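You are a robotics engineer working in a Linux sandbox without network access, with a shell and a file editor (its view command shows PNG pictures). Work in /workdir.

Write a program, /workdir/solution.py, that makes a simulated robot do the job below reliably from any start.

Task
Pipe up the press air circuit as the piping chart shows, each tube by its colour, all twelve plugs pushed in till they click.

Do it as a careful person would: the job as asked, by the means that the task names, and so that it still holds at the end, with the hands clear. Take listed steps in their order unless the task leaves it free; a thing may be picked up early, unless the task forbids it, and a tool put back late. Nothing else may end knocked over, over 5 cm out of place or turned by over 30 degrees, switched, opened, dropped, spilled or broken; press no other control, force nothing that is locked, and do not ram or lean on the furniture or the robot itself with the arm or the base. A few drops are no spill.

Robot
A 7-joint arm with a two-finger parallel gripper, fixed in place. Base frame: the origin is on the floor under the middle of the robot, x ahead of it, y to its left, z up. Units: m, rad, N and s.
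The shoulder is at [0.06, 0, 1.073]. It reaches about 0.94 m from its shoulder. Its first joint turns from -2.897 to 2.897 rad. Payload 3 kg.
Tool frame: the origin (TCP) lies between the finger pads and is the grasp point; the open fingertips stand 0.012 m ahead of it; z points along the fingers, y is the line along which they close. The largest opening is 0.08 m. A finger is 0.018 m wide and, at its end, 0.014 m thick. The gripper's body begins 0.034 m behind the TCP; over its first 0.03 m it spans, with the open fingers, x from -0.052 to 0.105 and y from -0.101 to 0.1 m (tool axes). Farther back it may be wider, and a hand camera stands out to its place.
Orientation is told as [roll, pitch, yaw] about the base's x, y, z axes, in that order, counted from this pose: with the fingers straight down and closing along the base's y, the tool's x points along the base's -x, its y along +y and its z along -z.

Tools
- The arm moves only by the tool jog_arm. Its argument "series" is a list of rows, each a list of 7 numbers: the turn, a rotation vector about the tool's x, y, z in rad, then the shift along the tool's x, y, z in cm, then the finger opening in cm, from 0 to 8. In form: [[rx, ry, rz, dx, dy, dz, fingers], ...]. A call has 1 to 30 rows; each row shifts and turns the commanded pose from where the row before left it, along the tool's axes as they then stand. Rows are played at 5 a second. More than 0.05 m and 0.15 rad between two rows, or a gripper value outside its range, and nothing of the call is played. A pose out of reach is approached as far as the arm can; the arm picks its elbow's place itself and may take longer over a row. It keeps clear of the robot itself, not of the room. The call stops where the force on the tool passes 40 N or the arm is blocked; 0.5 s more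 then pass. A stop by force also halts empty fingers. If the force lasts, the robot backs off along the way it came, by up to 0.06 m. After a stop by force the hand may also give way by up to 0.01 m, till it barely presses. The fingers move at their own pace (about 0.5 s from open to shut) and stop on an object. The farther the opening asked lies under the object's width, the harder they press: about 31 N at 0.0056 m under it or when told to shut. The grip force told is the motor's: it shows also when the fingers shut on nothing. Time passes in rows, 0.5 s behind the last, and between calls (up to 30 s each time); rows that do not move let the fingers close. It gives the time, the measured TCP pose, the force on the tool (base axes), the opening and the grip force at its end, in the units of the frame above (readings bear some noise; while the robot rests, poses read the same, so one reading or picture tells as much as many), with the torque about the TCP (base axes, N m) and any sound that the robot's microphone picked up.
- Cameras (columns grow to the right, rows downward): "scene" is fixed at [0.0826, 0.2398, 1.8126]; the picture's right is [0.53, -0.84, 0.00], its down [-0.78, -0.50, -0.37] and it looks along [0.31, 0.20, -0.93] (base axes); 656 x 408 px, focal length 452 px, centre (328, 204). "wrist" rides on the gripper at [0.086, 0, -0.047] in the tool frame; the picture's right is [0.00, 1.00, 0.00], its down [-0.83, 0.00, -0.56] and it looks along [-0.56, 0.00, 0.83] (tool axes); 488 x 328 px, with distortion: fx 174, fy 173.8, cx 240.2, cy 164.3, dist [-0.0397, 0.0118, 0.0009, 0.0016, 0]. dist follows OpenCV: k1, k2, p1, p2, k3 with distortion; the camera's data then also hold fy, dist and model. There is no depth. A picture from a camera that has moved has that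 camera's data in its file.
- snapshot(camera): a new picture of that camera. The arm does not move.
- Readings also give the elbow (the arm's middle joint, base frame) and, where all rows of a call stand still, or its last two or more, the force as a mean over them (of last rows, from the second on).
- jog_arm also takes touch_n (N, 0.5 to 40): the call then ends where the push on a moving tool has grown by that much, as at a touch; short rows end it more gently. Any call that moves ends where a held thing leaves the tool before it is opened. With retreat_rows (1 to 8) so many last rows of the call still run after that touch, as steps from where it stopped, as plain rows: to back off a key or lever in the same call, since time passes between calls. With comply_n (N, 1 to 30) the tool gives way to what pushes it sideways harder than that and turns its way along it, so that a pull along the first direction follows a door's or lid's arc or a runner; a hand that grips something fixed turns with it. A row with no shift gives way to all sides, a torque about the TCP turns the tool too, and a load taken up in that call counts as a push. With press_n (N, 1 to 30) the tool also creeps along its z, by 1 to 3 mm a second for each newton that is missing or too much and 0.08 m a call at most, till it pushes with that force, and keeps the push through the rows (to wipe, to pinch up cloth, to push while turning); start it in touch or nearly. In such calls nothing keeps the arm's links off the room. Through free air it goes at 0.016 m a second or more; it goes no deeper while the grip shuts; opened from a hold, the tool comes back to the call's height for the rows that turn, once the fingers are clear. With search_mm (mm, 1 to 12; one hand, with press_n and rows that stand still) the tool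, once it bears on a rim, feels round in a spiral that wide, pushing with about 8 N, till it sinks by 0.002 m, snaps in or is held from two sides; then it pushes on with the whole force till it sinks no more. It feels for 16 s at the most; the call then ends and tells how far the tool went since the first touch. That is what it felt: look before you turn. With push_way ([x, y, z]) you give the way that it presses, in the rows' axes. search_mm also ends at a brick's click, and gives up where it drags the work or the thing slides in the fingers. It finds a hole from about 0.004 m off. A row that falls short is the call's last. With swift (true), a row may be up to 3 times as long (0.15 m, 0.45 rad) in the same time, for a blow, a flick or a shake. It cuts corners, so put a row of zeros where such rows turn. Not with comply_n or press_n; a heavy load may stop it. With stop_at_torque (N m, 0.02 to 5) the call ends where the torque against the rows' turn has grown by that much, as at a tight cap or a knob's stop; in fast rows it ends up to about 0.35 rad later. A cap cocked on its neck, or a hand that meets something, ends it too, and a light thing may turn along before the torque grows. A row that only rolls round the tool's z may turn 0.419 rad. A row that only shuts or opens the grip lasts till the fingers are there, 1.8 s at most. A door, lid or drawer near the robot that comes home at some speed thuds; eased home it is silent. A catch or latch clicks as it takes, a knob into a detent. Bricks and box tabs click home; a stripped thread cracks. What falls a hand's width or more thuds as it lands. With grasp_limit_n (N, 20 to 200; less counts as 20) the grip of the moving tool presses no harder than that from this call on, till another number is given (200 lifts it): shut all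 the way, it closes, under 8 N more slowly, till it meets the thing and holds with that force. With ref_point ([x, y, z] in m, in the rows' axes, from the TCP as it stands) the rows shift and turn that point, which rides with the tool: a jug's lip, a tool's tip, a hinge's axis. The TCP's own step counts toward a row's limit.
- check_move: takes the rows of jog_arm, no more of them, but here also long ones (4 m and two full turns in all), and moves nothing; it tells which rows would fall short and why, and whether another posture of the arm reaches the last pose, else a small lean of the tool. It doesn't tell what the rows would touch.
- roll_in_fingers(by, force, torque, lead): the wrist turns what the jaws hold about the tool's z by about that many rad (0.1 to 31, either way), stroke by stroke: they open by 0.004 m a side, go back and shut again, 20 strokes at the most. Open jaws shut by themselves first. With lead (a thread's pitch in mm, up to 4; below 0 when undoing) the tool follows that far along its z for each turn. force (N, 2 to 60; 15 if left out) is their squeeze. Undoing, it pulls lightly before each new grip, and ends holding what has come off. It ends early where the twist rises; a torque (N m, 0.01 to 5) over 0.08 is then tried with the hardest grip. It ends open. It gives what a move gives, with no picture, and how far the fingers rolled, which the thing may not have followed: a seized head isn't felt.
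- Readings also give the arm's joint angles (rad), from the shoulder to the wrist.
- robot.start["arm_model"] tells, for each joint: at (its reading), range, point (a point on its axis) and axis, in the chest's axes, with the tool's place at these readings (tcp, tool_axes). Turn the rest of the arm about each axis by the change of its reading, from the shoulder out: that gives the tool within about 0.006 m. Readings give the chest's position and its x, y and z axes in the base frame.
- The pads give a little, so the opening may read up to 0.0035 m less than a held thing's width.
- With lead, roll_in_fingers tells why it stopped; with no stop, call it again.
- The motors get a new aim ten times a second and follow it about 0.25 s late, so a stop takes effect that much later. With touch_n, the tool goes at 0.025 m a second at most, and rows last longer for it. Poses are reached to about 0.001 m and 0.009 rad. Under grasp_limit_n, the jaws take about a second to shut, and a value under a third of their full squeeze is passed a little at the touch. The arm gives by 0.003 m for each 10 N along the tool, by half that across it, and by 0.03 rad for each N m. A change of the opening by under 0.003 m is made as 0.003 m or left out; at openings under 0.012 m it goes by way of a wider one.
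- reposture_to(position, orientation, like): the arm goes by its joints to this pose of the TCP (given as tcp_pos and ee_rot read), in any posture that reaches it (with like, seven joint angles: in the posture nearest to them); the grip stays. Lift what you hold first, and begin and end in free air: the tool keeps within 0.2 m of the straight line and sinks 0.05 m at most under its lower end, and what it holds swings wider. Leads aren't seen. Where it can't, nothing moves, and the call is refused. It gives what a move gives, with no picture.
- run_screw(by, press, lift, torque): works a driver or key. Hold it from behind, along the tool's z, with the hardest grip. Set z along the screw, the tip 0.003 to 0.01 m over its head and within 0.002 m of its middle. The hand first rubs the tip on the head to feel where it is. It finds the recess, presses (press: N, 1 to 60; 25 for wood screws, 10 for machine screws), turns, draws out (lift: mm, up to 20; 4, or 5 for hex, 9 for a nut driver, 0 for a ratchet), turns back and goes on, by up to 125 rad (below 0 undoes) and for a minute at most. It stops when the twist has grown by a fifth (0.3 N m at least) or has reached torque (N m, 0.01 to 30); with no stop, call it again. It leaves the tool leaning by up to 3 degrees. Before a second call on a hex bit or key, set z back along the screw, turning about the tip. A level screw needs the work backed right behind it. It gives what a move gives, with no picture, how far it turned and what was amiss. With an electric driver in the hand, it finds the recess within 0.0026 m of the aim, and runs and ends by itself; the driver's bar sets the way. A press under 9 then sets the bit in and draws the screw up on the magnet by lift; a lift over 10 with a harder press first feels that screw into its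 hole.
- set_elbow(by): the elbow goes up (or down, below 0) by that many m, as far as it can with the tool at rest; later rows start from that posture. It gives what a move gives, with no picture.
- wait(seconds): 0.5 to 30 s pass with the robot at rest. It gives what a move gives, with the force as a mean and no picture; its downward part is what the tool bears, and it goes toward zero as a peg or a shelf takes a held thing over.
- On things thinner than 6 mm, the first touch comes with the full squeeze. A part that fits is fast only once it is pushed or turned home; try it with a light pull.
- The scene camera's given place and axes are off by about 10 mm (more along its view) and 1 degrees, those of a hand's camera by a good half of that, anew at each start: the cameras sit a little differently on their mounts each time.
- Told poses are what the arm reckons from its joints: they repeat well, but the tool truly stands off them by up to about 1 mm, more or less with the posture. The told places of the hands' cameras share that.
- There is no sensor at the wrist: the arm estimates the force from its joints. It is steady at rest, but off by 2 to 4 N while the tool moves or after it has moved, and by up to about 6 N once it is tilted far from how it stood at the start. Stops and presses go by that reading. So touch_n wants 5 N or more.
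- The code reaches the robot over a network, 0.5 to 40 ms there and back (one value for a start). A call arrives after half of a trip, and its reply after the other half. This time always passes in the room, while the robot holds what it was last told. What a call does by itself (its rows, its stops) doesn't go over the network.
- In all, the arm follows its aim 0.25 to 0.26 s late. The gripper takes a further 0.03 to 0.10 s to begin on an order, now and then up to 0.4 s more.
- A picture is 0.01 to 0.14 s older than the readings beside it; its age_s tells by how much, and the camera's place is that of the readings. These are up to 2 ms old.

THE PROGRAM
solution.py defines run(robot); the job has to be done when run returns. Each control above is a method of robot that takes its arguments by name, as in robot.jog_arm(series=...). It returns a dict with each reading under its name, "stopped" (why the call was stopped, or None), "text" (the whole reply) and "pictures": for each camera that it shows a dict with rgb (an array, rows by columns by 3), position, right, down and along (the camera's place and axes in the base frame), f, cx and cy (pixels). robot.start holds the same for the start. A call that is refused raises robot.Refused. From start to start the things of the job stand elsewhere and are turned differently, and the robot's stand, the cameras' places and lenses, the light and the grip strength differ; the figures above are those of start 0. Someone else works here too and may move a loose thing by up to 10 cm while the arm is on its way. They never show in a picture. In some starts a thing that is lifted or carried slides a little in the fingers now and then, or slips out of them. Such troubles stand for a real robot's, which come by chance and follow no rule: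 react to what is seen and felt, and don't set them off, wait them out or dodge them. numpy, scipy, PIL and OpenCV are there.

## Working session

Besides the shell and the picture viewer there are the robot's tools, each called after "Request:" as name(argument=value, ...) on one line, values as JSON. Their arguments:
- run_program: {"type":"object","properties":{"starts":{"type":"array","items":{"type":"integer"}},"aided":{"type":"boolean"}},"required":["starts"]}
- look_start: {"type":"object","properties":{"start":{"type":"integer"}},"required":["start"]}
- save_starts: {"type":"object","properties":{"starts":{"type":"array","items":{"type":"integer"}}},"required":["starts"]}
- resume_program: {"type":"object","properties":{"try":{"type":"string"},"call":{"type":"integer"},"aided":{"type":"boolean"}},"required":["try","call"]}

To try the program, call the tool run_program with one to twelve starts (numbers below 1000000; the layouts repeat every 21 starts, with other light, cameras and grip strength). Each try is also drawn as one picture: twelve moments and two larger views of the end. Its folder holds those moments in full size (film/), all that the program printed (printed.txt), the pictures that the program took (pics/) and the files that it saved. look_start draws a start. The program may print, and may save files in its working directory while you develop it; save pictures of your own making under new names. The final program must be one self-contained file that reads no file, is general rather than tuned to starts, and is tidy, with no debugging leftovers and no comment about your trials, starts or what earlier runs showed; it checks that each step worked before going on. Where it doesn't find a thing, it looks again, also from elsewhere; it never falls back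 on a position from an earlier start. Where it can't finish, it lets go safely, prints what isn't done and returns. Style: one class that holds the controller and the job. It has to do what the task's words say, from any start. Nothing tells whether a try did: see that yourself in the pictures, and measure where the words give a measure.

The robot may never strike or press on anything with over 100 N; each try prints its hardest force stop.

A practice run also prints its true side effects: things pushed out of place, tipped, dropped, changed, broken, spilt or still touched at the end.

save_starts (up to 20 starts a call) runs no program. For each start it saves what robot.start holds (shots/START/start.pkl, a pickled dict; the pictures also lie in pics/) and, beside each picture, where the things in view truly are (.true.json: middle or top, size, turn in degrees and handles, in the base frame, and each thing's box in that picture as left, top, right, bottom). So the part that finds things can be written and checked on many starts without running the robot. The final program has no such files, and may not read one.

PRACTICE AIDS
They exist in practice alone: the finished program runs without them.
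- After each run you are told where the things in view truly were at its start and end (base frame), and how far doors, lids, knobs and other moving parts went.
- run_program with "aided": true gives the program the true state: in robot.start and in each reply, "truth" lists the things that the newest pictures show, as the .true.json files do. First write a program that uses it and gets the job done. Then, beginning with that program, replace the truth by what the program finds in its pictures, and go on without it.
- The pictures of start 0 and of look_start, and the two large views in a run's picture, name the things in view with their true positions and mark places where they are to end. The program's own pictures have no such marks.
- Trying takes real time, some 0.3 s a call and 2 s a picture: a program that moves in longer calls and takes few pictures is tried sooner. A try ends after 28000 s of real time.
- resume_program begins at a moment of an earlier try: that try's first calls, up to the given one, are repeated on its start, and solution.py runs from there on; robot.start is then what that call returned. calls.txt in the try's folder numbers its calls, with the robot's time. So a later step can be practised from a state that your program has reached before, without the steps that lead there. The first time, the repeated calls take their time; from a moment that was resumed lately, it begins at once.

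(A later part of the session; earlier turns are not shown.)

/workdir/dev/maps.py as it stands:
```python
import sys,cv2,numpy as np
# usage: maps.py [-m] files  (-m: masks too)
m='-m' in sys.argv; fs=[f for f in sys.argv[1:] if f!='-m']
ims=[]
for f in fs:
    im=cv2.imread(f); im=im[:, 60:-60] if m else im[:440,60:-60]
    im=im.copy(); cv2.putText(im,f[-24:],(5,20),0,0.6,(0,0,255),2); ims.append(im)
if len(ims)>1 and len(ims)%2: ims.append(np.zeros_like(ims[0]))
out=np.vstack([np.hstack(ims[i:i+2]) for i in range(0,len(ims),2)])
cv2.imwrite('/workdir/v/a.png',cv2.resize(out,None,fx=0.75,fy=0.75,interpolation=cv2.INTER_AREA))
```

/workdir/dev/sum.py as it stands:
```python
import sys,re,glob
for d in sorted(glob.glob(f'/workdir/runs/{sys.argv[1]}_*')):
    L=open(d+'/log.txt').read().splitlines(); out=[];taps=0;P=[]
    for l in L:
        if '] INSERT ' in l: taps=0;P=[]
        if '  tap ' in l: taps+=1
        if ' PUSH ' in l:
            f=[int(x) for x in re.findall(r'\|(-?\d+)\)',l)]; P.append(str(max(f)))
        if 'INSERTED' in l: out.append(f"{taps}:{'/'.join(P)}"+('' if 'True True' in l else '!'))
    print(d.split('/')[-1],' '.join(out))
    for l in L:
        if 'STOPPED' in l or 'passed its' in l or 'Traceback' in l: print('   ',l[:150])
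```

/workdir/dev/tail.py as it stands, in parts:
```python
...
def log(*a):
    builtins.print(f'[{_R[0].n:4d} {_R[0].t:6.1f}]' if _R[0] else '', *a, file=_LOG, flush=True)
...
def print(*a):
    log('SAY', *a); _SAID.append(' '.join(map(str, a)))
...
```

```bash
cd /workdir && python dev/sum.py 018 | cut -c1-220; grep -h "POSTURE\|SHORT\|MISS\|thud\|STOPPED" runs/018_*/log.txt | cut -c1-220; for d in runs/018_*; do echo $d $(grep -o "Q \[.*\]" $d/log.txt | tr -d '[]' | awk '{printf "%s ", $4}'); grep GAP $d/log.txt | awk '{printf "%s ", $NF}'; echo; done
```

```text
018_start1 2:18 2:17 2:19 2:18 2:16 2:11 2:17 2:18 2:9 2:10 2:23 2:19
018_start10 2:16 2:20 2:18 2:19 2:19 2:10 2:19 2:19 2:12 2:21 2:21 2:11
018_start11 2:14 2:17 2:15 2:12 2:10 2:18 2:18 2:17 4:20 2:11 2:13 2:11
018_start12 2:12 2:13 2:15 2:19 2:14 2:18 2:10 2:19 2:14 2:10 2:9 2:14
018_start13 2:13 3:20 2:16 2:15 2:18 2:16 4:18 2:20 2:14 2:19 2:15 2:19
018_start9 3:19 3:15 2:14 3:16 2:15 8:17 2:20 4:17 2:11 3:14 2:11 3:18
[  27   38.6] POSTURE [ 1.08  0.28 -0.86  2.46  0.14 -0.37  0.18] [ 0.09 -0.37  0.15  2.38  0.06  1.12  0.21] [-200.     0.8  360.3    0.     0.2   -0.1] None
[ 200  298.6] POSTURE [ 1.55 -1.38 -1.76  2.   -1.61  1.02  0.44] [ 0.09 -0.37  0.15  2.38  0.06  1.12  0.21] [-198.8    1.2  357.9    0.1    0.3   -0.1] None
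[ 175  259.8] POSTURE [ 1.44  0.77 -0.81  1.91  1.11  0.55 -0.84] [ 0.84 -0.2   0.05  2.21  0.01  1.12  0.1 ] [-199.6   -0.3  359.9   -0.3    0.1    0.1] None
[ 302  440.9] POSTURE [ 1.67  0.79 -0.86  1.93  1.11  0.55 -0.65] [ 0.82 -0.2   0.07  2.22  0.02  1.11  0.1 ] [-200.6    1.9  360.2   -0.1    0.4    0. ] None
[ 223  329.8] POSTURE [ 0.26  0.3   0.91  2.47 -0.47  0.53 -1.71] [ 0.66 -0.34  0.01  2.35  0.01  1.13 -0.11] [-198.6   -1.   359.5   -0.4   -0.2    0.2] None
[ 464  683.1] POSTURE [ 2.62 -1.08 -1.91  2.07 -1.5   0.81  0.75] [ 0.68 -0.36  0.    2.37 -0.01  1.11 -0.1 ] [-200.8    1.6  360.2    0.     0.6   -0.3] None
[  74  117.8] POSTURE [-0.64  0.63  1.31  2.48 -0.98  0.75 -1.49] [ 0.75 -0.21  0.04  2.22  0.    1.13  0.01] [-199.5   -0.1  360.8    0.1   -0.    -0.5] None
runs/018_start1 -0.6 -0.01 0.42 -0.19 -0.69 0.08 -0.35 -0.48 -1.91 -1.89 -0.1 -0.16 0.09 -0.13 0.26 -0.61 -0.1 -0.26 0.11 -0.63 0.02 -0.14 0.28 -0.42
1.0 -0.5 1.0 1.0 0.0 0.5 0.0 1.0 -0.5 1.5 0.5 0.5 
runs/018_start10 -0.53 -0.08 -0.31 -0.47 -0.78 -0.26 -0.56 -0.65 -0.68 -0.2 0.28 -0.5 -0.86 -0.36 -0.49 -0.7 -0.73 -0.15 0.1 -0.45 0.1 -0.14 0.41 -0.47
1.0 0.5 0.5 -0.5 0.5 0.0 0.0 0.0 0.0 -1.0 0.5 0.0 
runs/018_start11 -0.35 0.32 0.74 0.63 1.05 0.44 0.93 0.32 -0.66 -0.19 0.33 0.11 0.61 -0.21 -0.63 -0.09 0.28 -0.27 0.23 -0.08 0.48 -0.33 0.26 -0.49
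-1.0 0.0 0.5 0.0 0.0 0.0 0.5 -0.5 0.0 0.0 1.0 0.0 
runs/018_start12 0.38 0.15 0.7 -0.17 -0.72 -0.13 0.25 -0.4 -0.89 -0.28 -0.14 -0.51 -0.81 -0.47 -0.48 -0.68 -1.04 -0.53 -0.52 -0.67 -0.31 -0.51 -0.01 -0.67
-1.0 0.5 -0.5 0.5 0.5 0.0 0.5 0.5 0.0 1.0 0.0 0.0 
runs/018_start13 -0.15 0.36 0.47 0.1 -0.56 0.18 -0.23 -0.28 0.19 0.07 0.43 -0.44 -0.7 0.01 0.13 -0.24 0.12 -0.03 0.44 -0.37 -0.93 -0.3 -2.17 -2.27
-0.5 0.5 1.0 0.0 0.5 -0.5 0.0 0.0 -1.0 0.5 0.0 0.0 
runs/018_start9 0.32 0.51 0.05 -0.25 -0.66 -0.01 -0.19 -0.38 -0.87 -0.3 -0.55 -0.64 -0.07 -0.14 0.28 -0.46 0.04 -0.04 0.48 -0.43 -0.72 -0.09 0.13 -0.38
-0.5 -0.5 -1.0 -1.5 -0.5 -1.0 -1.5 -1.5 -3.0 -1.5 -3.0 -2.0 
```

View /workdir/runs/018_start11/film.png

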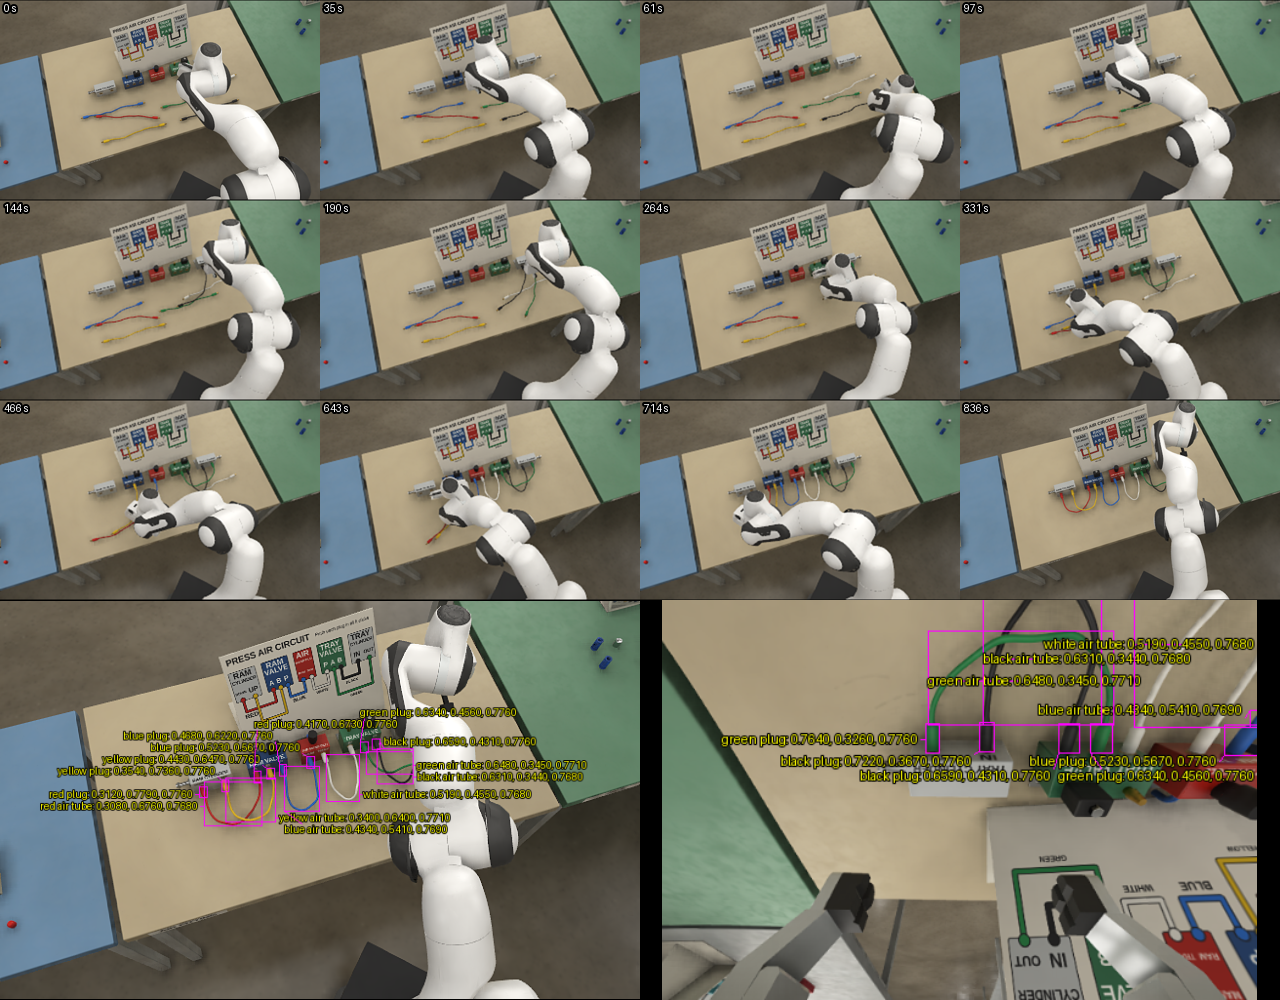

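```bash
cd /workdir && grep -n "" runs/018_start11/log.txt | grep -B6 -A2 "looking again" | cut -c1-330; grep CAL runs/018_*/log.txt | cut -c1-160; cat dev/around.py
```

```text
174:[ 429  655.2] SAY red plug clicked into ram valve A
175:[ 431  658.1] SURVEY [ 1.13  0.74 -0.04  1.63 -0.14  0.46  0.44]
176:[ 437  665.9] MAP -0.328 {'red': (1, [(-270, 325, 132, 1.27)]), 'yellow': (1, [(-258, 296, 126, 1.33)])}
177:[ 437  665.9] MEASURE red [-270.03  325.92    7.  ] 132.0
178:[ 441  673.9] FIT [-268.87  324.39    7.  ] [132.55   0.  ] 385 truth 
179:[ 444  679.9] LOWER [-256.6  311.    14.9  132.5   18.9    0. ] [-0.5 -1.1 -0.2 -0.2 -0.1 -0.2] [-1.9  1.6 -0.8] 
180:[ 445  685.8] SAY the fingers missed the red plug; looking again
181:[ 447  688.0] SURVEY [ 0.75  0.58  0.65  2.01 -0.02  0.72 -1.76]
182:[ 453  698.7] MAP -0.327 {'red': (1, [(-268, 325, 132, 1.26)]), 'yellow': (1, [(-257, 296, 126, 1.32)])}
183:[ 453  698.7] MEASURE red [-268.03  325.92    7.  ] 132.0
184:[ 457  706.7] FIT [-267.06  325.12    7.  ] [131.33   0.  ] 383 truth 
185:[ 460  712.1] LOWER [-255.   311.5   14.9  131.3   18.9    0. ] [ 0.2 -0.1  6.5 -0.1  0.  -0.1] [-1.1  1.9  1.3] stopped in row 4: the force on the tool changed by as much a
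186:[ 460  712.1] SAY the fingers did not get down round the red plug; looking again
187:[ 462  714.3] SURVEY [ 0.8   0.56  0.6   2.    0.02  0.71 -1.76]
188:[ 468  725.0] MAP -0.327 {'red': (1, [(-268, 325, 132, 1.25)]), 'yellow': (1, [(-259, 293, 126, 1.34)])}
runs/018_start1/log.txt:[  23   26.1] CAL True [679.91 109.81 739.97] -0.08801891943515916 [-11.42   2.73   1.47  -0.58  -0.24  -4.83]
runs/018_start10/log.txt:[  23   24.2] CAL True [507.37 522.94 740.34] 45.01836890274626 [ -5.48  -3.4   -3.07   3.32 -11.95   4.53]
runs/018_start11/log.txt:[  23   24.3] CAL True [543.65 557.87 739.76] 45.003122577275164 [-6.65 -5.59 -8.06 -2.29  1.18  5.48]
runs/018_start12/log.txt:[  23   24.6] CAL True [543.72 558.51 740.27] 44.96368257697389 [-10.5   13.17  -0.88   6.8   -0.6   -8.13]
runs/018_start13/log.txt:[  23   24.9] CAL True [544.52 417.23 740.53] 44.94516596667476 [  1.51  -8.55  22.53   2.78   1.01 -13.19]
runs/018_start9/log.txt:[  23   25.9] CAL True [543.88 486.36 740.75] 44.737058721156934 [ 1.76 -1.17 -2.    3.69 -4.74 -5.4 ]
import sys,glob,re
# prints map files before and after each SAY line matching a pattern
pat=sys.argv[1]; out=[]
for d in sorted(sum([glob.glob(f'/workdir/runs/{a}') for a in sys.argv[2:]],[])):
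    last=None;want=False
    for l in open(d+'/log.txt'):
        if '] MAP' in l:
            last=f"{d}/map_{int(l[1:5]):04d}.png"
            if want: out.append(last); want=False
        if '] SAY' in l and re.search(pat,l): out.append(last); want=True
print(*out)
```

Request:
run_program(starts=[14,15,16,17,18,19])

```text
start 14: the program ran to its end; ended at 654 s after 466 calls; force stops 0; side effects: none; picture: runs/019_start14/film.png
truly, at the start (base frame, m): yellow air tube middle [0.207, 0.617, 0.744]; yellow plug middle [0.082, 0.706, 0.747], turned -127.0 degrees; yellow plug middle [0.332, 0.528, 0.747], turned 55.0 degrees; blue air tube middle [0.294, 0.465, 0.744]; blue plug middle [0.155, 0.531, 0.747], turned 65.0 degrees; blue plug middle [0.432, 0.399, 0.747], turned -116.0 degrees; red air tube middle [0.344, 0.542, 0.744]; red plug middle [0.228, 0.643, 0.747], turned -132.0 degrees; red plug middle [0.46, 0.441, 0.747], turned 49.0 degrees; green air tube middle [0.528, 0.164, 0.744]; green plug middle [0.425, 0.278, 0.747], turned 43.0 degrees; green plug middle [0.631, 0.05, 0.747], turned -139.0 degrees; black air tube middle [0.576, 0.226, 0.744]; black plug middle [0.488, 0.352, 0.747], turned 35.0 degrees; black plug middle [0.664, 0.1, 0.747], turned -146.0 degrees; white air tube middle [0.636, 0.245, 0.744]
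truly, at the end (base frame, m): yellow air tube middle [0.375, 0.605, 0.768]; yellow plug middle [0.478, 0.612, 0.776], turned 125.0 degrees; yellow plug middle [0.39, 0.701, 0.776], turned 138.0 degrees; blue air tube middle [0.469, 0.506, 0.768]; blue plug middle [0.504, 0.587, 0.776], turned -44.0 degrees; blue plug middle [0.558, 0.531, 0.776], turned -147.0 degrees; red air tube middle [0.343, 0.64, 0.771]; red plug middle [0.452, 0.638, 0.776], turned 104.0 degrees; red plug middle [0.346, 0.743, 0.776], turned 134.0 degrees; green air tube middle [0.683, 0.31, 0.768]; green plug middle [0.669, 0.421, 0.776], turned -33.0 degrees; green plug middle [0.799, 0.291, 0.776], turned -119.0 degrees; black air tube middle [0.665, 0.31, 0.771]; black plug middle [0.695, 0.396, 0.776], turned -46.0 degrees; black plug middle [0.757, 0.333, 0.776], turned -108.0 degrees; white air tube middle [0.554, 0.42, 0.77]
seated 12 calls 466 t 654 cpu 24 laying the white tube where its plugs are free|the fingers did not get down round the red plug; looking again

start 15: the program ran to its end; ended at 690 s after 487 calls; force stops 0; side effects: none; picture: runs/019_start15/film.png
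truly, at the start (base frame, m): yellow air tube middle [0.175, 0.536, 0.744]; yellow plug middle [0.073, 0.65, 0.747], turned -139.0 degrees; yellow plug middle [0.277, 0.421, 0.747], turned 42.0 degrees; blue air tube middle [0.344, 0.578, 0.745]; blue plug middle [0.2, 0.633, 0.747], turned -110.0 degrees; blue plug middle [0.486, 0.52, 0.747], turned 54.0 degrees; red air tube middle [0.422, 0.57, 0.744]; red plug middle [0.336, 0.697, 0.747], turned -147.0 degrees; red plug middle [0.508, 0.442, 0.747], turned 35.0 degrees; green air tube middle [0.546, 0.171, 0.744]; green plug middle [0.447, 0.288, 0.747], turned 44.0 degrees; green plug middle [0.64, 0.049, 0.747], turned -146.0 degrees; black air tube middle [0.698, 0.286, 0.744]; black plug middle [0.607, 0.41, 0.747], turned 37.0 degrees; black plug middle [0.788, 0.163, 0.747], turned -145.0 degrees; white air tube middle [0.496, 0.285, 0.744]
truly, at the end (base frame, m): yellow air tube middle [0.34, 0.64, 0.767]; yellow plug middle [0.354, 0.736, 0.776], turned -36.0 degrees; yellow plug middle [0.442, 0.647, 0.776], turned -176.0 degrees; blue air tube middle [0.434, 0.541, 0.77]; blue plug middle [0.524, 0.567, 0.776], turned 135.0 degrees; blue plug middle [0.467, 0.622, 0.776], turned 134.0 degrees; red air tube middle [0.308, 0.676, 0.771]; red plug middle [0.312, 0.778, 0.776], turned -51.0 degrees; red plug middle [0.417, 0.673, 0.776], turned -69.0 degrees; green air tube middle [0.648, 0.345, 0.772]; green plug middle [0.633, 0.456, 0.776], turned -44.0 degrees; green plug middle [0.764, 0.326, 0.776], turned -55.0 degrees; black air tube middle [0.63, 0.347, 0.766]; black plug middle [0.659, 0.432, 0.776], turned -42.0 degrees; black plug middle [0.722, 0.368, 0.776], turned -128.0 degrees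; white air tube middle [0.519, 0.456, 0.769]
seated 12 calls 487 t 690 cpu 25 drawing the red tube away from the blocks|laying the black tube where its plugs are free|laying the red tube where its plugs are free

start 16: the program ran to its end; ended at 733 s after 513 calls; force stops 0; side effects: none; picture: runs/019_start16/film.png
truly, at the start (base frame, m): yellow air tube middle [0.099, 0.626, 0.744]; yellow plug middle [0.187, 0.5, 0.747], turned 37.0 degrees; blue air tube middle [0.248, 0.54, 0.744]; blue plug middle [0.125, 0.633, 0.747], turned 52.0 degrees; blue plug middle [0.374, 0.453, 0.747], turned -123.0 degrees; red air tube middle [0.274, 0.696, 0.744]; red plug middle [0.198, 0.829, 0.747], turned -148.0 degrees; red plug middle [0.34, 0.558, 0.747], turned 23.0 degrees; green air tube middle [0.511, 0.19, 0.744]; green plug middle [0.405, 0.302, 0.747], turned 44.0 degrees; green plug middle [0.616, 0.078, 0.747], turned -138.0 degrees; black air tube middle [0.558, 0.351, 0.744]; black plug middle [0.429, 0.434, 0.747], turned 63.0 degrees; black plug middle [0.68, 0.258, 0.747], turned -135.0 degrees; white air tube middle [0.617, 0.303, 0.747]; white plug middle [0.556, 0.444, 0.747], turned -153.0 degrees
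truly, at the end (base frame, m): yellow air tube middle [0.269, 0.64, 0.767]; yellow plug middle [0.372, 0.647, 0.776], turned 122.0 degrees; yellow plug middle [0.283, 0.735, 0.776], turned 143.0 degrees; blue air tube middle [0.363, 0.541, 0.768]; blue plug middle [0.452, 0.566, 0.776], turned 124.0 degrees; blue plug middle [0.397, 0.622, 0.776], turned 137.0 degrees; red air tube middle [0.237, 0.676, 0.77]; red plug middle [0.347, 0.673, 0.776], turned 124.0 degrees; red plug middle [0.241, 0.778, 0.776], turned 136.0 degrees; green air tube middle [0.578, 0.345, 0.767]; green plug middle [0.563, 0.456, 0.776], turned -36.0 degrees; green plug middle [0.693, 0.326, 0.776], turned -99.0 degrees; black air tube middle [0.559, 0.345, 0.77]; black plug middle [0.588, 0.431, 0.776], turned -37.0 degrees; black plug middle [0.651, 0.368, 0.776], turned -172.0 degrees; white air tube middle [0.449, 0.455, 0.767]
seated 12 calls 513 t 733 cpu 26 drawing the red tube away from the blocks|drawing the black tube away from the blocks|laying the red tube where its plugs are free

start 17: the program ran to its end; ended at 670 s after 462 calls; force stops 0; side effects: none; picture: runs/019_start17/film.png
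truly, at the start (base frame, m): yellow air tube middle [0.102, 0.657, 0.744]; yellow plug middle [-0.026, 0.742, 0.747], turned -125.0 degrees; yellow plug middle [0.23, 0.573, 0.747], turned 57.0 degrees; blue air tube middle [0.122, 0.548, 0.744]; blue plug middle [0.018, 0.661, 0.747], turned 43.0 degrees; blue plug middle [0.226, 0.435, 0.747], turned -138.0 degrees; red air tube middle [0.161, 0.68, 0.744]; red plug middle [0.039, 0.773, 0.747], turned -128.0 degrees; red plug middle [0.283, 0.587, 0.747], turned 53.0 degrees; green air tube middle [0.341, 0.238, 0.744]; green plug middle [0.237, 0.352, 0.747], turned 43.0 degrees; green plug middle [0.444, 0.125, 0.747], turned -139.0 degrees; black air tube middle [0.584, 0.226, 0.744]; black plug middle [0.462, 0.32, 0.747], turned 53.0 degrees; black plug middle [0.705, 0.132, 0.747], turned -129.0 degrees; white air tube middle [0.451, 0.27, 0.744]
truly, at the end (base frame, m): yellow air tube middle [0.233, 0.604, 0.772]; yellow plug middle [0.336, 0.612, 0.776], turned 33.0 degrees; yellow plug middle [0.248, 0.701, 0.776], turned 123.0 degrees; blue air tube middle [0.328, 0.505, 0.77]; blue plug middle [0.362, 0.587, 0.776], turned -51.0 degrees; blue plug middle [0.417, 0.531, 0.776], turned -62.0 degrees; red air tube middle [0.202, 0.64, 0.769]; red plug middle [0.31, 0.637, 0.776], turned 74.0 degrees; red plug middle [0.205, 0.743, 0.776], turned 134.0 degrees; green air tube middle [0.541, 0.309, 0.77]; green plug middle [0.527, 0.421, 0.776], turned -42.0 degrees; green plug middle [0.657, 0.29, 0.776], turned -60.0 degrees; black air tube middle [0.531, 0.303, 0.774]; black plug middle [0.616, 0.333, 0.776], turned 160.0 degrees; black plug middle [0.553, 0.396, 0.776], turned -41.0 degrees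; white air tube middle [0.413, 0.42, 0.769]
seated 12 calls 462 t 670 cpu 26 laying the red tube where its plugs are free|laying the yellow tube where its plugs are free|laying the black tube where its plugs are free

start 18: the program ran to its end; ended at 963 s after 644 calls; force stops 0; side effects: none; picture: runs/019_start18/film.png
truly, at the start (base frame, m): yellow air tube middle [0.123, 0.554, 0.744]; yellow plug middle [0.015, 0.663, 0.747], turned -136.0 degrees; yellow plug middle [0.231, 0.445, 0.747], turned 45.0 degrees; blue air tube middle [0.192, 0.684, 0.744]; blue plug middle [0.059, 0.761, 0.747], turned 60.0 degrees; blue plug middle [0.325, 0.608, 0.747], turned -121.0 degrees; red air tube middle [0.323, 0.726, 0.744]; red plug middle [0.227, 0.846, 0.747], turned -142.0 degrees; red plug middle [0.418, 0.606, 0.747], turned 39.0 degrees; green air tube middle [0.607, 0.226, 0.744]; green plug middle [0.549, 0.368, 0.747], turned 23.0 degrees; green plug middle [0.664, 0.084, 0.747], turned -159.0 degrees; black air tube middle [0.51, 0.292, 0.744]; black plug middle [0.41, 0.408, 0.747], turned 41.0 degrees; black plug middle [0.61, 0.176, 0.747], turned -140.0 degrees; white air tube middle [0.563, 0.402, 0.744]
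truly, at the end (base frame, m): yellow air tube middle [0.304, 0.675, 0.768]; yellow plug middle [0.318, 0.771, 0.776], turned -42.0 degrees; yellow plug middle [0.407, 0.683, 0.776], turned -174.0 degrees; blue air tube middle [0.398, 0.576, 0.77]; blue plug middle [0.487, 0.602, 0.776], turned 136.0 degrees; blue plug middle [0.432, 0.657, 0.776], turned 134.0 degrees; red air tube middle [0.272, 0.711, 0.771]; red plug middle [0.381, 0.708, 0.776], turned 136.0 degrees; red plug middle [0.276, 0.814, 0.776], turned 135.0 degrees; green air tube middle [0.612, 0.381, 0.772]; green plug middle [0.598, 0.492, 0.776], turned -44.0 degrees; green plug middle [0.728, 0.362, 0.776], turned -123.0 degrees; black air tube middle [0.595, 0.382, 0.766]; black plug middle [0.687, 0.404, 0.776], turned 131.0 degrees; black plug middle [0.623, 0.466, 0.776], turned 138.0 degrees; white air tube middle [0.483, 0.491, 0.769]
seated 12 calls 644 t 964 cpu 30 drawing the red tube away from the blocks|drawing the red tube away from the blocks|laying the white tube where its plugs are free|laying the yellow tube where its plugs are free|laying the yellow tube where its plugs are free|laying the blue tube where its plugs are free|laying the red tube where its plugs are free|the arm came to the end of its reach; looking again|the arm came to the end of its reach; looking again|the arm came to the end of its reach; looking again|the arm came to the end of its reach; looking again|the arm came to the end of its reach; looking again|the arm came to the end of its reach; looking again|the arm came to the end of its reach; looking again|the arm came to th

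start 19: the program ran to its end; ended at 688 s after 467 calls; force stops 0; side effects: none; picture: runs/019_start19/film.png
truly, at the start (base frame, m): yellow air tube middle [0.216, 0.65, 0.744]; yellow plug middle [0.112, 0.763, 0.747], turned -139.0 degrees; yellow plug middle [0.32, 0.537, 0.747], turned 43.0 degrees; blue air tube middle [0.3, 0.525, 0.744]; blue plug middle [0.202, 0.643, 0.747], turned 40.0 degrees; blue plug middle [0.399, 0.407, 0.747], turned -141.0 degrees; red air tube middle [0.423, 0.597, 0.744]; red plug middle [0.325, 0.715, 0.747], turned -141.0 degrees; red plug middle [0.521, 0.479, 0.747], turned 40.0 degrees; green air tube middle [0.484, 0.203, 0.744]; green plug middle [0.378, 0.315, 0.747], turned 44.0 degrees; green plug middle [0.589, 0.091, 0.747], turned -138.0 degrees; black air tube middle [0.696, 0.196, 0.744]; black plug middle [0.561, 0.269, 0.747], turned 62.0 degrees; black plug middle [0.83, 0.122, 0.747], turned -119.0 degrees; white air tube middle [0.605, 0.409, 0.744]
truly, at the end (base frame, m): yellow air tube middle [0.374, 0.604, 0.77]; yellow plug middle [0.477, 0.612, 0.776], turned -47.0 degrees; yellow plug middle [0.389, 0.7, 0.776], turned 139.0 degrees; blue air tube middle [0.468, 0.505, 0.769]; blue plug middle [0.503, 0.587, 0.776], turned -50.0 degrees; blue plug middle [0.558, 0.531, 0.776], turned -154.0 degrees; red air tube middle [0.349, 0.634, 0.775]; red plug middle [0.452, 0.637, 0.776], turned -63.0 degrees; red plug middle [0.346, 0.743, 0.776], turned -48.0 degrees; green air tube middle [0.683, 0.31, 0.768]; green plug middle [0.669, 0.421, 0.776], turned -39.0 degrees; green plug middle [0.799, 0.291, 0.776], turned -103.0 degrees; black air tube middle [0.664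, 0.31, 0.771]; black plug middle [0.693, 0.396, 0.776], turned -46.0 degrees; black plug middle [0.757, 0.333, 0.776], turned -156.0 degrees; white air tube middle [0.554, 0.42, 0.769]
seated 12 calls 467 t 688 cpu 26 drawing the red tube away from the blocks|laying the blue tube where its plugs are free|laying the red tube where its plugs are free|laying the white tube where its plugs are free
```

```bash
cd /workdir && python dev/sum.py 019 | cut -c1-200; n=$(grep -n "SHORT" runs/019_start18/log.txt | head -1 | cut -d: -f1); sed -n "$((n-6)),$((n+22))p" runs/019_start18/log.txt | cut -c1-260; grep -c SHORT runs/019_*/log.txt; tail -12 runs/019_start18/log.txt | cut -c1-260
```

```text
019_start14 2:12 3:16 2:20 2:16 2:17 3:13 2:17 2:16 4:19 2:19 2:16 2:15
019_start15 2:9 2:17 2:13 2:18 2:31/18 5:17 2:11 3:12 2:18 2:19 7:16 3:13
019_start16 2:10 2:31/22 2:17 2:12 2:18 2:14 2:9 3:12 2:19 2:19 22:17 2:10
019_start17 2:12 4:15 2:11 2:19 2:12 2:20 2:14 2:19 3:18 2:18 2:16 2:12
019_start18 2:17 4:21 2:9 2:11 2:16 2:17 2:19 2:19 2:14 2:11 2:9 2:15
019_start19 2:19 2:18 2:16 2:12 2:20 2:14 2:19 2:21 4:17 2:19 2:20 2:19
[ 477  745.1]  tap [2.84 2.1 ] depth 0.24 [2.87 1.8 ] [-0.41 -0.11 -0.27] [-10.3   0.1   0.1] 0.0128
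[ 483  750.8]  tap [-0.28  0.3 ] depth 6.75 [ 0.18 -0.  ] [-0.44 -0.11 -0.38] [-9.5 -1.3  1.2] 0.0126
[ 487  753.8] HEARD snap
[ 488  754.5]  PUSH True 39.2 (-8.6 -0.2 -0.2|12) (-8.2 -0.1 -0.2|15) (-6.4 -0.1 -0.4|13) (-5.1 0.1 -0.2|12) (-5.2 -0.0 -0.3|6)
[ 488  754.5] INSERTED True True
[ 488  754.5] SAY red plug clicked into ram cylinder DOWN
[ 491  758.9] SHORT [ 1.4   1.37 -0.4   0.41  0.33  1.28  0.48] , approached as far as the arm can: row 4 (row 4: the arm is stretched; short by 0.012 m and 0.105 rad) / joints allow a turn about the tool's z of: [1.
[ 491  758.9] MISS [ -5. 290. 140.   0.   0.   0.] [-8.1  9.5 -5.7 -0.2  7.3 -0.1] [ 1.4   1.37 -0.4   0.41  0.33  1.28  0.48] time_s: 758.9 / tcp_pos: [0.2877, 0.7972, 0.8748] / ee_rot: [-0.002, -0.127, 0.782] / wrist_force: [-0.1, 0.4, -2.0] / ft_torque: [0.
[ 491  758.9] SAY the arm came to the end of its reach; looking again
[ 494  762.7] SHORT [ 1.4   1.31 -0.37  0.47  0.31  1.3   0.47] , approached as far as the arm can: row 2 (row 2: the arm is stretched; short by 0.007 m and 0.035 rad) / joints allow a turn about the tool's z of: [1.
[ 494  762.7] MISS [ -5. 290. 140.   0.   0.   0.] [-11.4   7.8  11.8  -0.1   6.   -0.1] [ 1.4   1.31 -0.37  0.47  0.31  1.3   0.47] time_s: 762.7 / tcp_pos: [0.2865, 0.7937, 0.8923] / ee_rot: [-0.002, -0.105, 0.784] / wrist_force: [-0.3, 0.1, 0.2] / ft_torque
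[ 494  762.7] SAY the arm came to the end of its reach; looking again
[ 497  766.8] SHORT [ 1.4   1.26 -0.33  0.5   0.28  1.32  0.46] , approached as far as the arm can: row 2 (row 2: the arm is stretched; short by 0.031 m and 0.087 rad) / joints allow a turn about the tool's z of: [1.
[ 497  766.8] MISS [ -5. 290. 140.   0.   0.   0.] [-15.5   6.3  26.1  -0.1   4.8   0. ] [ 1.4   1.26 -0.33  0.5   0.28  1.32  0.46] time_s: 766.8 / tcp_pos: [0.2847, 0.7897, 0.9066] / ee_rot: [0.0, -0.084, 0.784] / wrist_force: [-0.9, 0.9, -0.8] / ft_torque: 
[ 497  766.8] SAY the arm came to the end of its reach; looking again
[ 500  770.8] SHORT [ 1.38  1.26 -0.3   0.47  0.26  1.37  0.47] , approached as far as the arm can: row 2 (row 2: the arm is stretched; short by 0.015 m and 0.017 rad) / joints allow a turn about the tool's z of: [1.
[ 500  770.8] MISS [ -5. 290. 140.   0.   0.   0.] [-17.9   4.6  35.8  -0.1   4.    0. ] [ 1.38  1.26 -0.3   0.47  0.26  1.37  0.47] time_s: 770.8 / tcp_pos: [0.2842, 0.7868, 0.9163] / ee_rot: [0.0, -0.07, 0.783] / wrist_force: [-0.7, 1.5, -0.5] / ft_torque: [
[ 500  770.8] SAY the arm came to the end of its reach; looking again
[ 503  775.0] SHORT [ 1.36  1.22 -0.19  0.51  0.16  1.37  0.48] , approached as far as the arm can: row 2 (row 2: the arm is stretched; short by 0.02 m and 0.017 rad) / joints allow a turn about the tool's z of: [1.5
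[ 503  775.0] MISS [ -5. 290. 140.   0.   0.   0.] [-20.7   3.   46.3  -0.1   3.1   0.1] [ 1.36  1.22 -0.19  0.51  0.16  1.37  0.48] time_s: 775.0 / tcp_pos: [0.2834, 0.7837, 0.9268] / ee_rot: [0.002, -0.054, 0.784] / wrist_force: [0.0, 0.2, -0.4] / ft_torque:
[ 503  775.0] SAY the arm came to the end of its reach; looking again
[ 506  779.0] SHORT [ 1.35  1.24 -0.19  0.44  0.16  1.42  0.48] , approached as far as the arm can: row 2 (row 2: the arm is stretched; short by 0.024 m and 0.017 rad) / joints allow a turn about the tool's z of: [1.
[ 506  779.0] MISS [ -5. 290. 140.   0.   0.   0.] [-22.7   2.3  54.8  -0.1   2.5   0.2] [ 1.35  1.24 -0.19  0.44  0.16  1.42  0.48] time_s: 779.0 / tcp_pos: [0.2824, 0.7818, 0.9353] / ee_rot: [0.003, -0.044, 0.783] / wrist_force: [0.4, 1.3, 0.2] / ft_torque: 
[ 506  779.0] SAY the arm came to the end of its reach; looking again
[ 509  782.8] SHORT [ 1.35  1.2  -0.18  0.51  0.15  1.41  0.48] , approached as far as the arm can: row 2 (row 2: the arm is stretched; short by 0.027 m and 0.017 rad) / joints allow a turn about the tool's z of: [1.
[ 509  782.8] MISS [ -5. 290. 140.   0.   0.   0.] [-25.1   0.9  61.8  -0.1   2.2   0. ] [ 1.35  1.2  -0.18  0.51  0.15  1.41  0.48] time_s: 782.8 / tcp_pos: [0.2817, 0.7791, 0.9423] / ee_rot: [0.0, -0.038, 0.783] / wrist_force: [0.6, 1.7, 0.6] / ft_torque: [-
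[ 509  782.8] SAY the arm came to the end of its reach; looking again
[ 512  786.8] SHORT [ 1.33  1.2  -0.12  0.47  0.1   1.44  0.49] , approached as far as the arm can: row 2 (row 2: the arm is stretched; short by 0.029 m and 0.017 rad) / joints allow a turn about the tool's z of: [1.
[ 512  786.8] MISS [ -5. 290. 140.   0.   0.   0.] [-26.5   0.8  67.9  -0.1   1.7   0.2] [ 1.33  1.2  -0.12  0.47  0.1   1.44  0.49] time_s: 786.8 / tcp_pos: [0.2808, 0.778, 0.9484] / ee_rot: [0.004, -0.03, 0.784] / wrist_force: [-0.3, 0.2, -0.3] / ft_torque: 
runs/019_start14/log.txt:0
runs/019_start15/log.txt:0
runs/019_start16/log.txt:0
runs/019_start17/log.txt:0
runs/019_start18/log.txt:51
runs/019_start19/log.txt:0
[ 632  947.7] SHORT [ 1.29  1.22 -0.02  0.43  0.02  1.49  0.5 ] , approached as far as the arm can: row 2 (row 2: the arm is stretched; short by 0.011 m and 0.0 rad) / joints allow a turn about the tool's z of: [1.57
[ 632  947.7] MISS [ -5. 290. 140.   0.   0.   0.] [-29.4  -5.   68.7  -0.    0.2   0.3] [ 1.29  1.22 -0.02  0.43  0.02  1.49  0.5 ] time_s: 947.7 / tcp_pos: [0.2828, 0.7719, 0.9492] / ee_rot: [0.005, -0.004, 0.785] / wrist_force: [0.3, 0.7, -0.1] / ft_torque:
[ 632  947.7] SAY the arm came to the end of its reach; looking again
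[ 635  951.5] SHORT [ 1.29  1.14  0.01  0.56 -0.01  1.43  0.51] , approached as far as the arm can: row 2 (row 2: the arm is stretched; short by 0.016 m and 0.0 rad) / joints allow a turn about the tool's z of: [1.57
[ 635  951.5] MISS [ -5. 290. 140.   0.   0.   0.] [-30.3  -4.8  74.4  -0.    0.6   0. ] [ 1.29  1.14  0.01  0.56 -0.01  1.43  0.51] time_s: 951.5 / tcp_pos: [0.2821, 0.7714, 0.9549] / ee_rot: [0.0, -0.011, 0.785] / wrist_force: [0.3, 0.2, -0.7] / ft_torque: [
[ 635  951.5] SAY the arm came to the end of its reach; looking again
[ 638  955.6] SHORT [ 1.29  1.22  0.01  0.43 -0.01  1.49  0.51] , approached as far as the arm can: row 2 (row 2: the arm is stretched; short by 0.012 m and 0.0 rad) / joints allow a turn about the tool's z of: [1.57
[ 638  955.6] MISS [ -5. 290. 140.   0.   0.   0.] [-30.1  -4.4  72.3  -0.    0.2   0.3] [ 1.29  1.22  0.01  0.43 -0.01  1.49  0.51] time_s: 955.6 / tcp_pos: [0.2819, 0.7718, 0.9528] / ee_rot: [0.005, -0.003, 0.785] / wrist_force: [0.1, 0.4, 0.0] / ft_torque: 
[ 638  955.6] SAY the arm came to the end of its reach; looking again
[ 641  959.6] SHORT [ 1.3   1.2  -0.02  0.46  0.02  1.48  0.5 ] , approached as far as the arm can: row 2 (row 2: the arm is stretched; short by 0.012 m and 0.0 rad) / joints allow a turn about the tool's z of: [1.57
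[ 641  959.6] MISS [ -5. 290. 140.   0.   0.   0.] [-30.1  -4.8  71.5  -0.    0.1   0.2] [ 1.3   1.2  -0.02  0.46  0.02  1.48  0.5 ] time_s: 959.6 / tcp_pos: [0.2822, 0.7716, 0.952] / ee_rot: [0.003, -0.002, 0.785] / wrist_force: [0.4, 0.8, -1.2] / ft_torque: 
[ 641  959.6] SAY the arm came to the end of its reach; looking again
```

```bash
cd /workdir && grep "INSERT \[" runs/019_start18/log.txt | cut -c1-200 | awk '{print $5,$6,$7, $(NF-7),$(NF-6),$(NF-5),$(NF-4),$(NF-3),$(NF-2),$(NF-1),$NF}'; grep -B5 -A6 "looking again" runs/019_start14/log.txt | cut -c1-250; python dev/maps.py $(python dev/around.py "looking again" "019_start14" "018_start11" | tr ' ' '\n' | uniq | head -5)
```

```text
[-30.1 -99. 43.6 [ 0.72 0.78 0.06 1.83 -0.18 0.2 0.15]
[-30.6 -21. 43.8 0.99 0.78 -0.08 1.83 0.05 0.21 0.1 ]
[ -30.1 -260. [ 0.23 0.86 0.32 1.74 -0.44 0.28 0.02]
[ -29.9 -171. [ 0.68 0.78 0.01 1.83 0.09 0.2 -0.18]
[ -30.4 -320. [ 0.32 0.86 0.17 1.68 -0.03 0.3 -0.35]
[ -30.3 -135. [ 0.92 0.78 -0.15 1.82 0.44 0.23 -0.38]
[-30.4 135. 44.2 [ 1.4 0.9 -0.29 1.64 0.23 0.34 0.25]
[-31.5 21. 43.7 [ 0.99 0.79 -0.04 1.8 -0.14 0.23 0.32]
[-29.6 99. 42.7 [ 1.37 0.88 -0.3 1.7 0.33 0.29 0.11]
[-30.2 260. 43.4 1.68 1.11 -0.52 1.33 0.5 0.55 0.3 ]
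[-30.5 171. 43.6 [ 1.42 0.92 -0.28 1.58 0.2 0.37 0.33]
[-30.1 320. 44.1 [ 1.66 1.2 -0.48 1.1 0.39 0.65 0.46]
[ 171  240.1] SURVEY [ 1.27  0.71 -0.36  1.76  0.39  0.41 -0.09]
[ 177  248.2] MAP -0.327 {'red': (1, [(-140, 18, 276, 1.26), (-164, 340, 96, 1.26)]), 'yellow': (1, [(-224, 491, 102, 1.31), (-164, 167, 282, 1.27)]), 'green': (1, [(-282, -57, 90, 1.27), (-297, -379, 270, 1.27)]), 'black': (1, [(-241, -367, 258, 1.2
[ 177  248.2] MEASURE red [-164.25  340.93    7.  ] 96.0
[ 181  255.4] FIT [-164.64  340.78    7.  ] [94.7  0. ] 252 truth 
[ 184  261.4] LOWER [-163.1  322.6   14.9   94.7   18.9    0. ] [-0.   0.1  4.8 -0.1  0.1  0. ] [-0.1  1.   3.3] stopped in row 5: the force on the tool changed by as much a
[ 184  261.4] SAY the fingers did not get down round the red plug; looking again
[ 186  263.8] SURVEY [ 1.06  0.56  0.22  1.9   0.35  0.58 -1.48]
[ 192  273.3] MAP -0.327 {'red': (1, [(-164, 340, 96, 1.27), (-140, 18, 276, 1.26)]), 'yellow': (1, [(-224, 490, 102, 1.32), (-165, 168, 282, 1.26)]), 'green': (1, [(-280, -58, 84, 1.27), (-297, -380, 270, 1.26)]), 'black': (1, [(-241, -368, 258, 1.2
[ 192  273.3] MEASURE yellow [-224.49  490.74    7.  ] 102.0
[ 196  281.1] FIT [-224.24  487.81    7.  ] [101.   0.] 327 truth 
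[ 198  285.4] LOWER [-220.8  469.9   14.9  101.    18.9    0. ] [ 0.1  0.6 -0.4 -0.  -0.1 -0.1] [0.5 0.4 2.4] 
[ 199  286.8] HELD [-220.8  470.5   14.4  101.    18.8   -0.1] [-25.91   0.    16.67] 18.8 0.0128 25.9 Q [ 1.26  0.9   0.27  1.66  0.2   0.46 -1.31]
```

View /workdir/v/a.png

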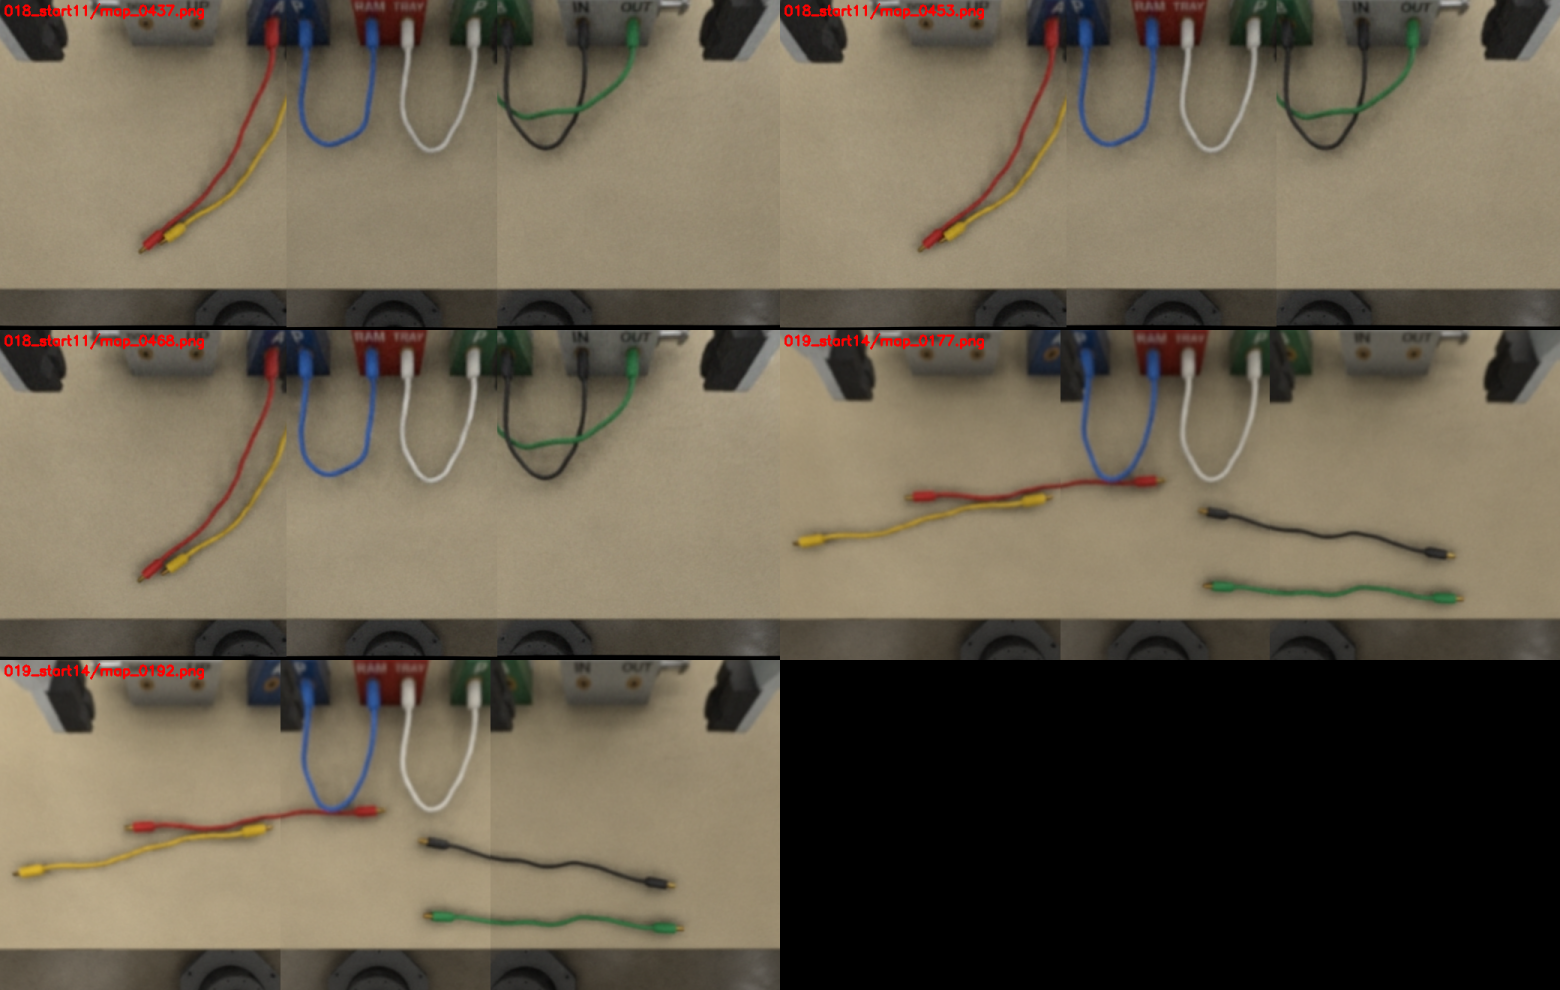

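```bash
cd /workdir && python - <<'E'
import glob,re
for d in sorted(glob.glob('runs/01[689]_*')):
    L=open(d+'/log.txt').read().split('\n')
    for i,l in enumerate(L):
        if 'INSERT [' in l:
            taps=[];j=i+1
            while ' tap' in L[j] or 'HEARD' in L[j]:
                if ' tap' in L[j]: taps.append(L[j])
                j+=1
            if len(taps)>=5:
                k=max(q for q in range(i) if 'FIT' in L[q]); m=max(q for q in range(i) if 'MEASURE' in L[q]); h=max(q for q in range(i) if 'HELD' in L[q])
                print(d[5:],len(taps),L[m][14:30],L[k][14:75],'first' if 'LAY' in L[i-1] else 'second',L[h].split(']')[3][:20], L[i].split('Q')[0][-28:], '|', taps[-1].split('depth')[1][:26])
E
```

```text
016_start2 25 MEASURE yellow [ FIT [-199.42  476.07    7.  ] [113.98   0.  ] 431 truth  first  18.8 0.0129 22.6 0. ] [ 1.3 -0.6  1.4] 0.0129 |  1.61 [-2.12 -1.7 ] [-0.2 
016_start3 25 MEASURE blue [-2 FIT [-241.54  354.97    7.  ] [83.75  0.  ] 354 truth  first  18.8 0.0129 25.9 0.1] [ 1.  -1.   1.4] 0.0128 |  2.77 [ 1.84 -2.  ] [-0.04
016_start3 5 MEASURE blue [-2 FIT [-248.6   356.44    7.  ] [100.69   0.  ] 380 truth  first  19.3 0.0129 25.5 0.4] [ 1.3 -1.8  3.5] 0.0129 |  4.73 [-0.14 -2.9 ] [-0.11
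016_start5 6 MEASURE green [- FIT [-155.43 -469.87    7.  ] [263.06   0.  ] 245 truth  first  18.9 0.0126 28.9 0.2] [-2.   0.4 -0.5] 0.0126 |  5.61 [-0.34 -2.5 ] [ 0.03
016_start7 16 MEASURE red [-15 FIT [-158.08  287.89    7.  ] [107.43   0.  ] 340 truth  first  18.8 0.0127 29.2 0.3] [-2.  -1.  -0.4] 0.0127 |  7.17 [-0.11 -3.8 ] [ 0.24
018_start9 8 MEASURE green [- FIT [-272.71 -174.31    7.85] [134.73  -0.55] 359 truth  second  19.1 0.013 23.9 Q [ 0.3] [-0.9  1.1  0.1] 0.013  |  8.81 [-0.14  1.42] [-0.24
019_start15 5 MEASURE green [- FIT [-296.25 -210.28    7.  ] [147.32   0.  ] 315 truth  second  18.9 0.013 35.3 Q [ 0.4] [-0.2 -1.6  1.8] 0.013  |  6.73 [-0.27  0.2 ] [0.   
019_start15 7 MEASURE red [-22 FIT [-220.51  -69.88    7.  ] [270.17   0.  ] 356 truth  first  18.6 0.0126 35.5 Q  . ] [ 0.6 -0.8  2.7] 0.0126  |  4.65 [ 0.25 -2.3 ] [ 0.18
019_start16 22 MEASURE red [-14 FIT [-144.32  424.14    7.  ] [73.36  0.  ] 355 truth  first  18.9 0.0129 28.1 Q  .2] [-0.5 -0.9 -1.4] 0.0129  |  5.68 [-0.11 -5.3 ] [-0.28
```

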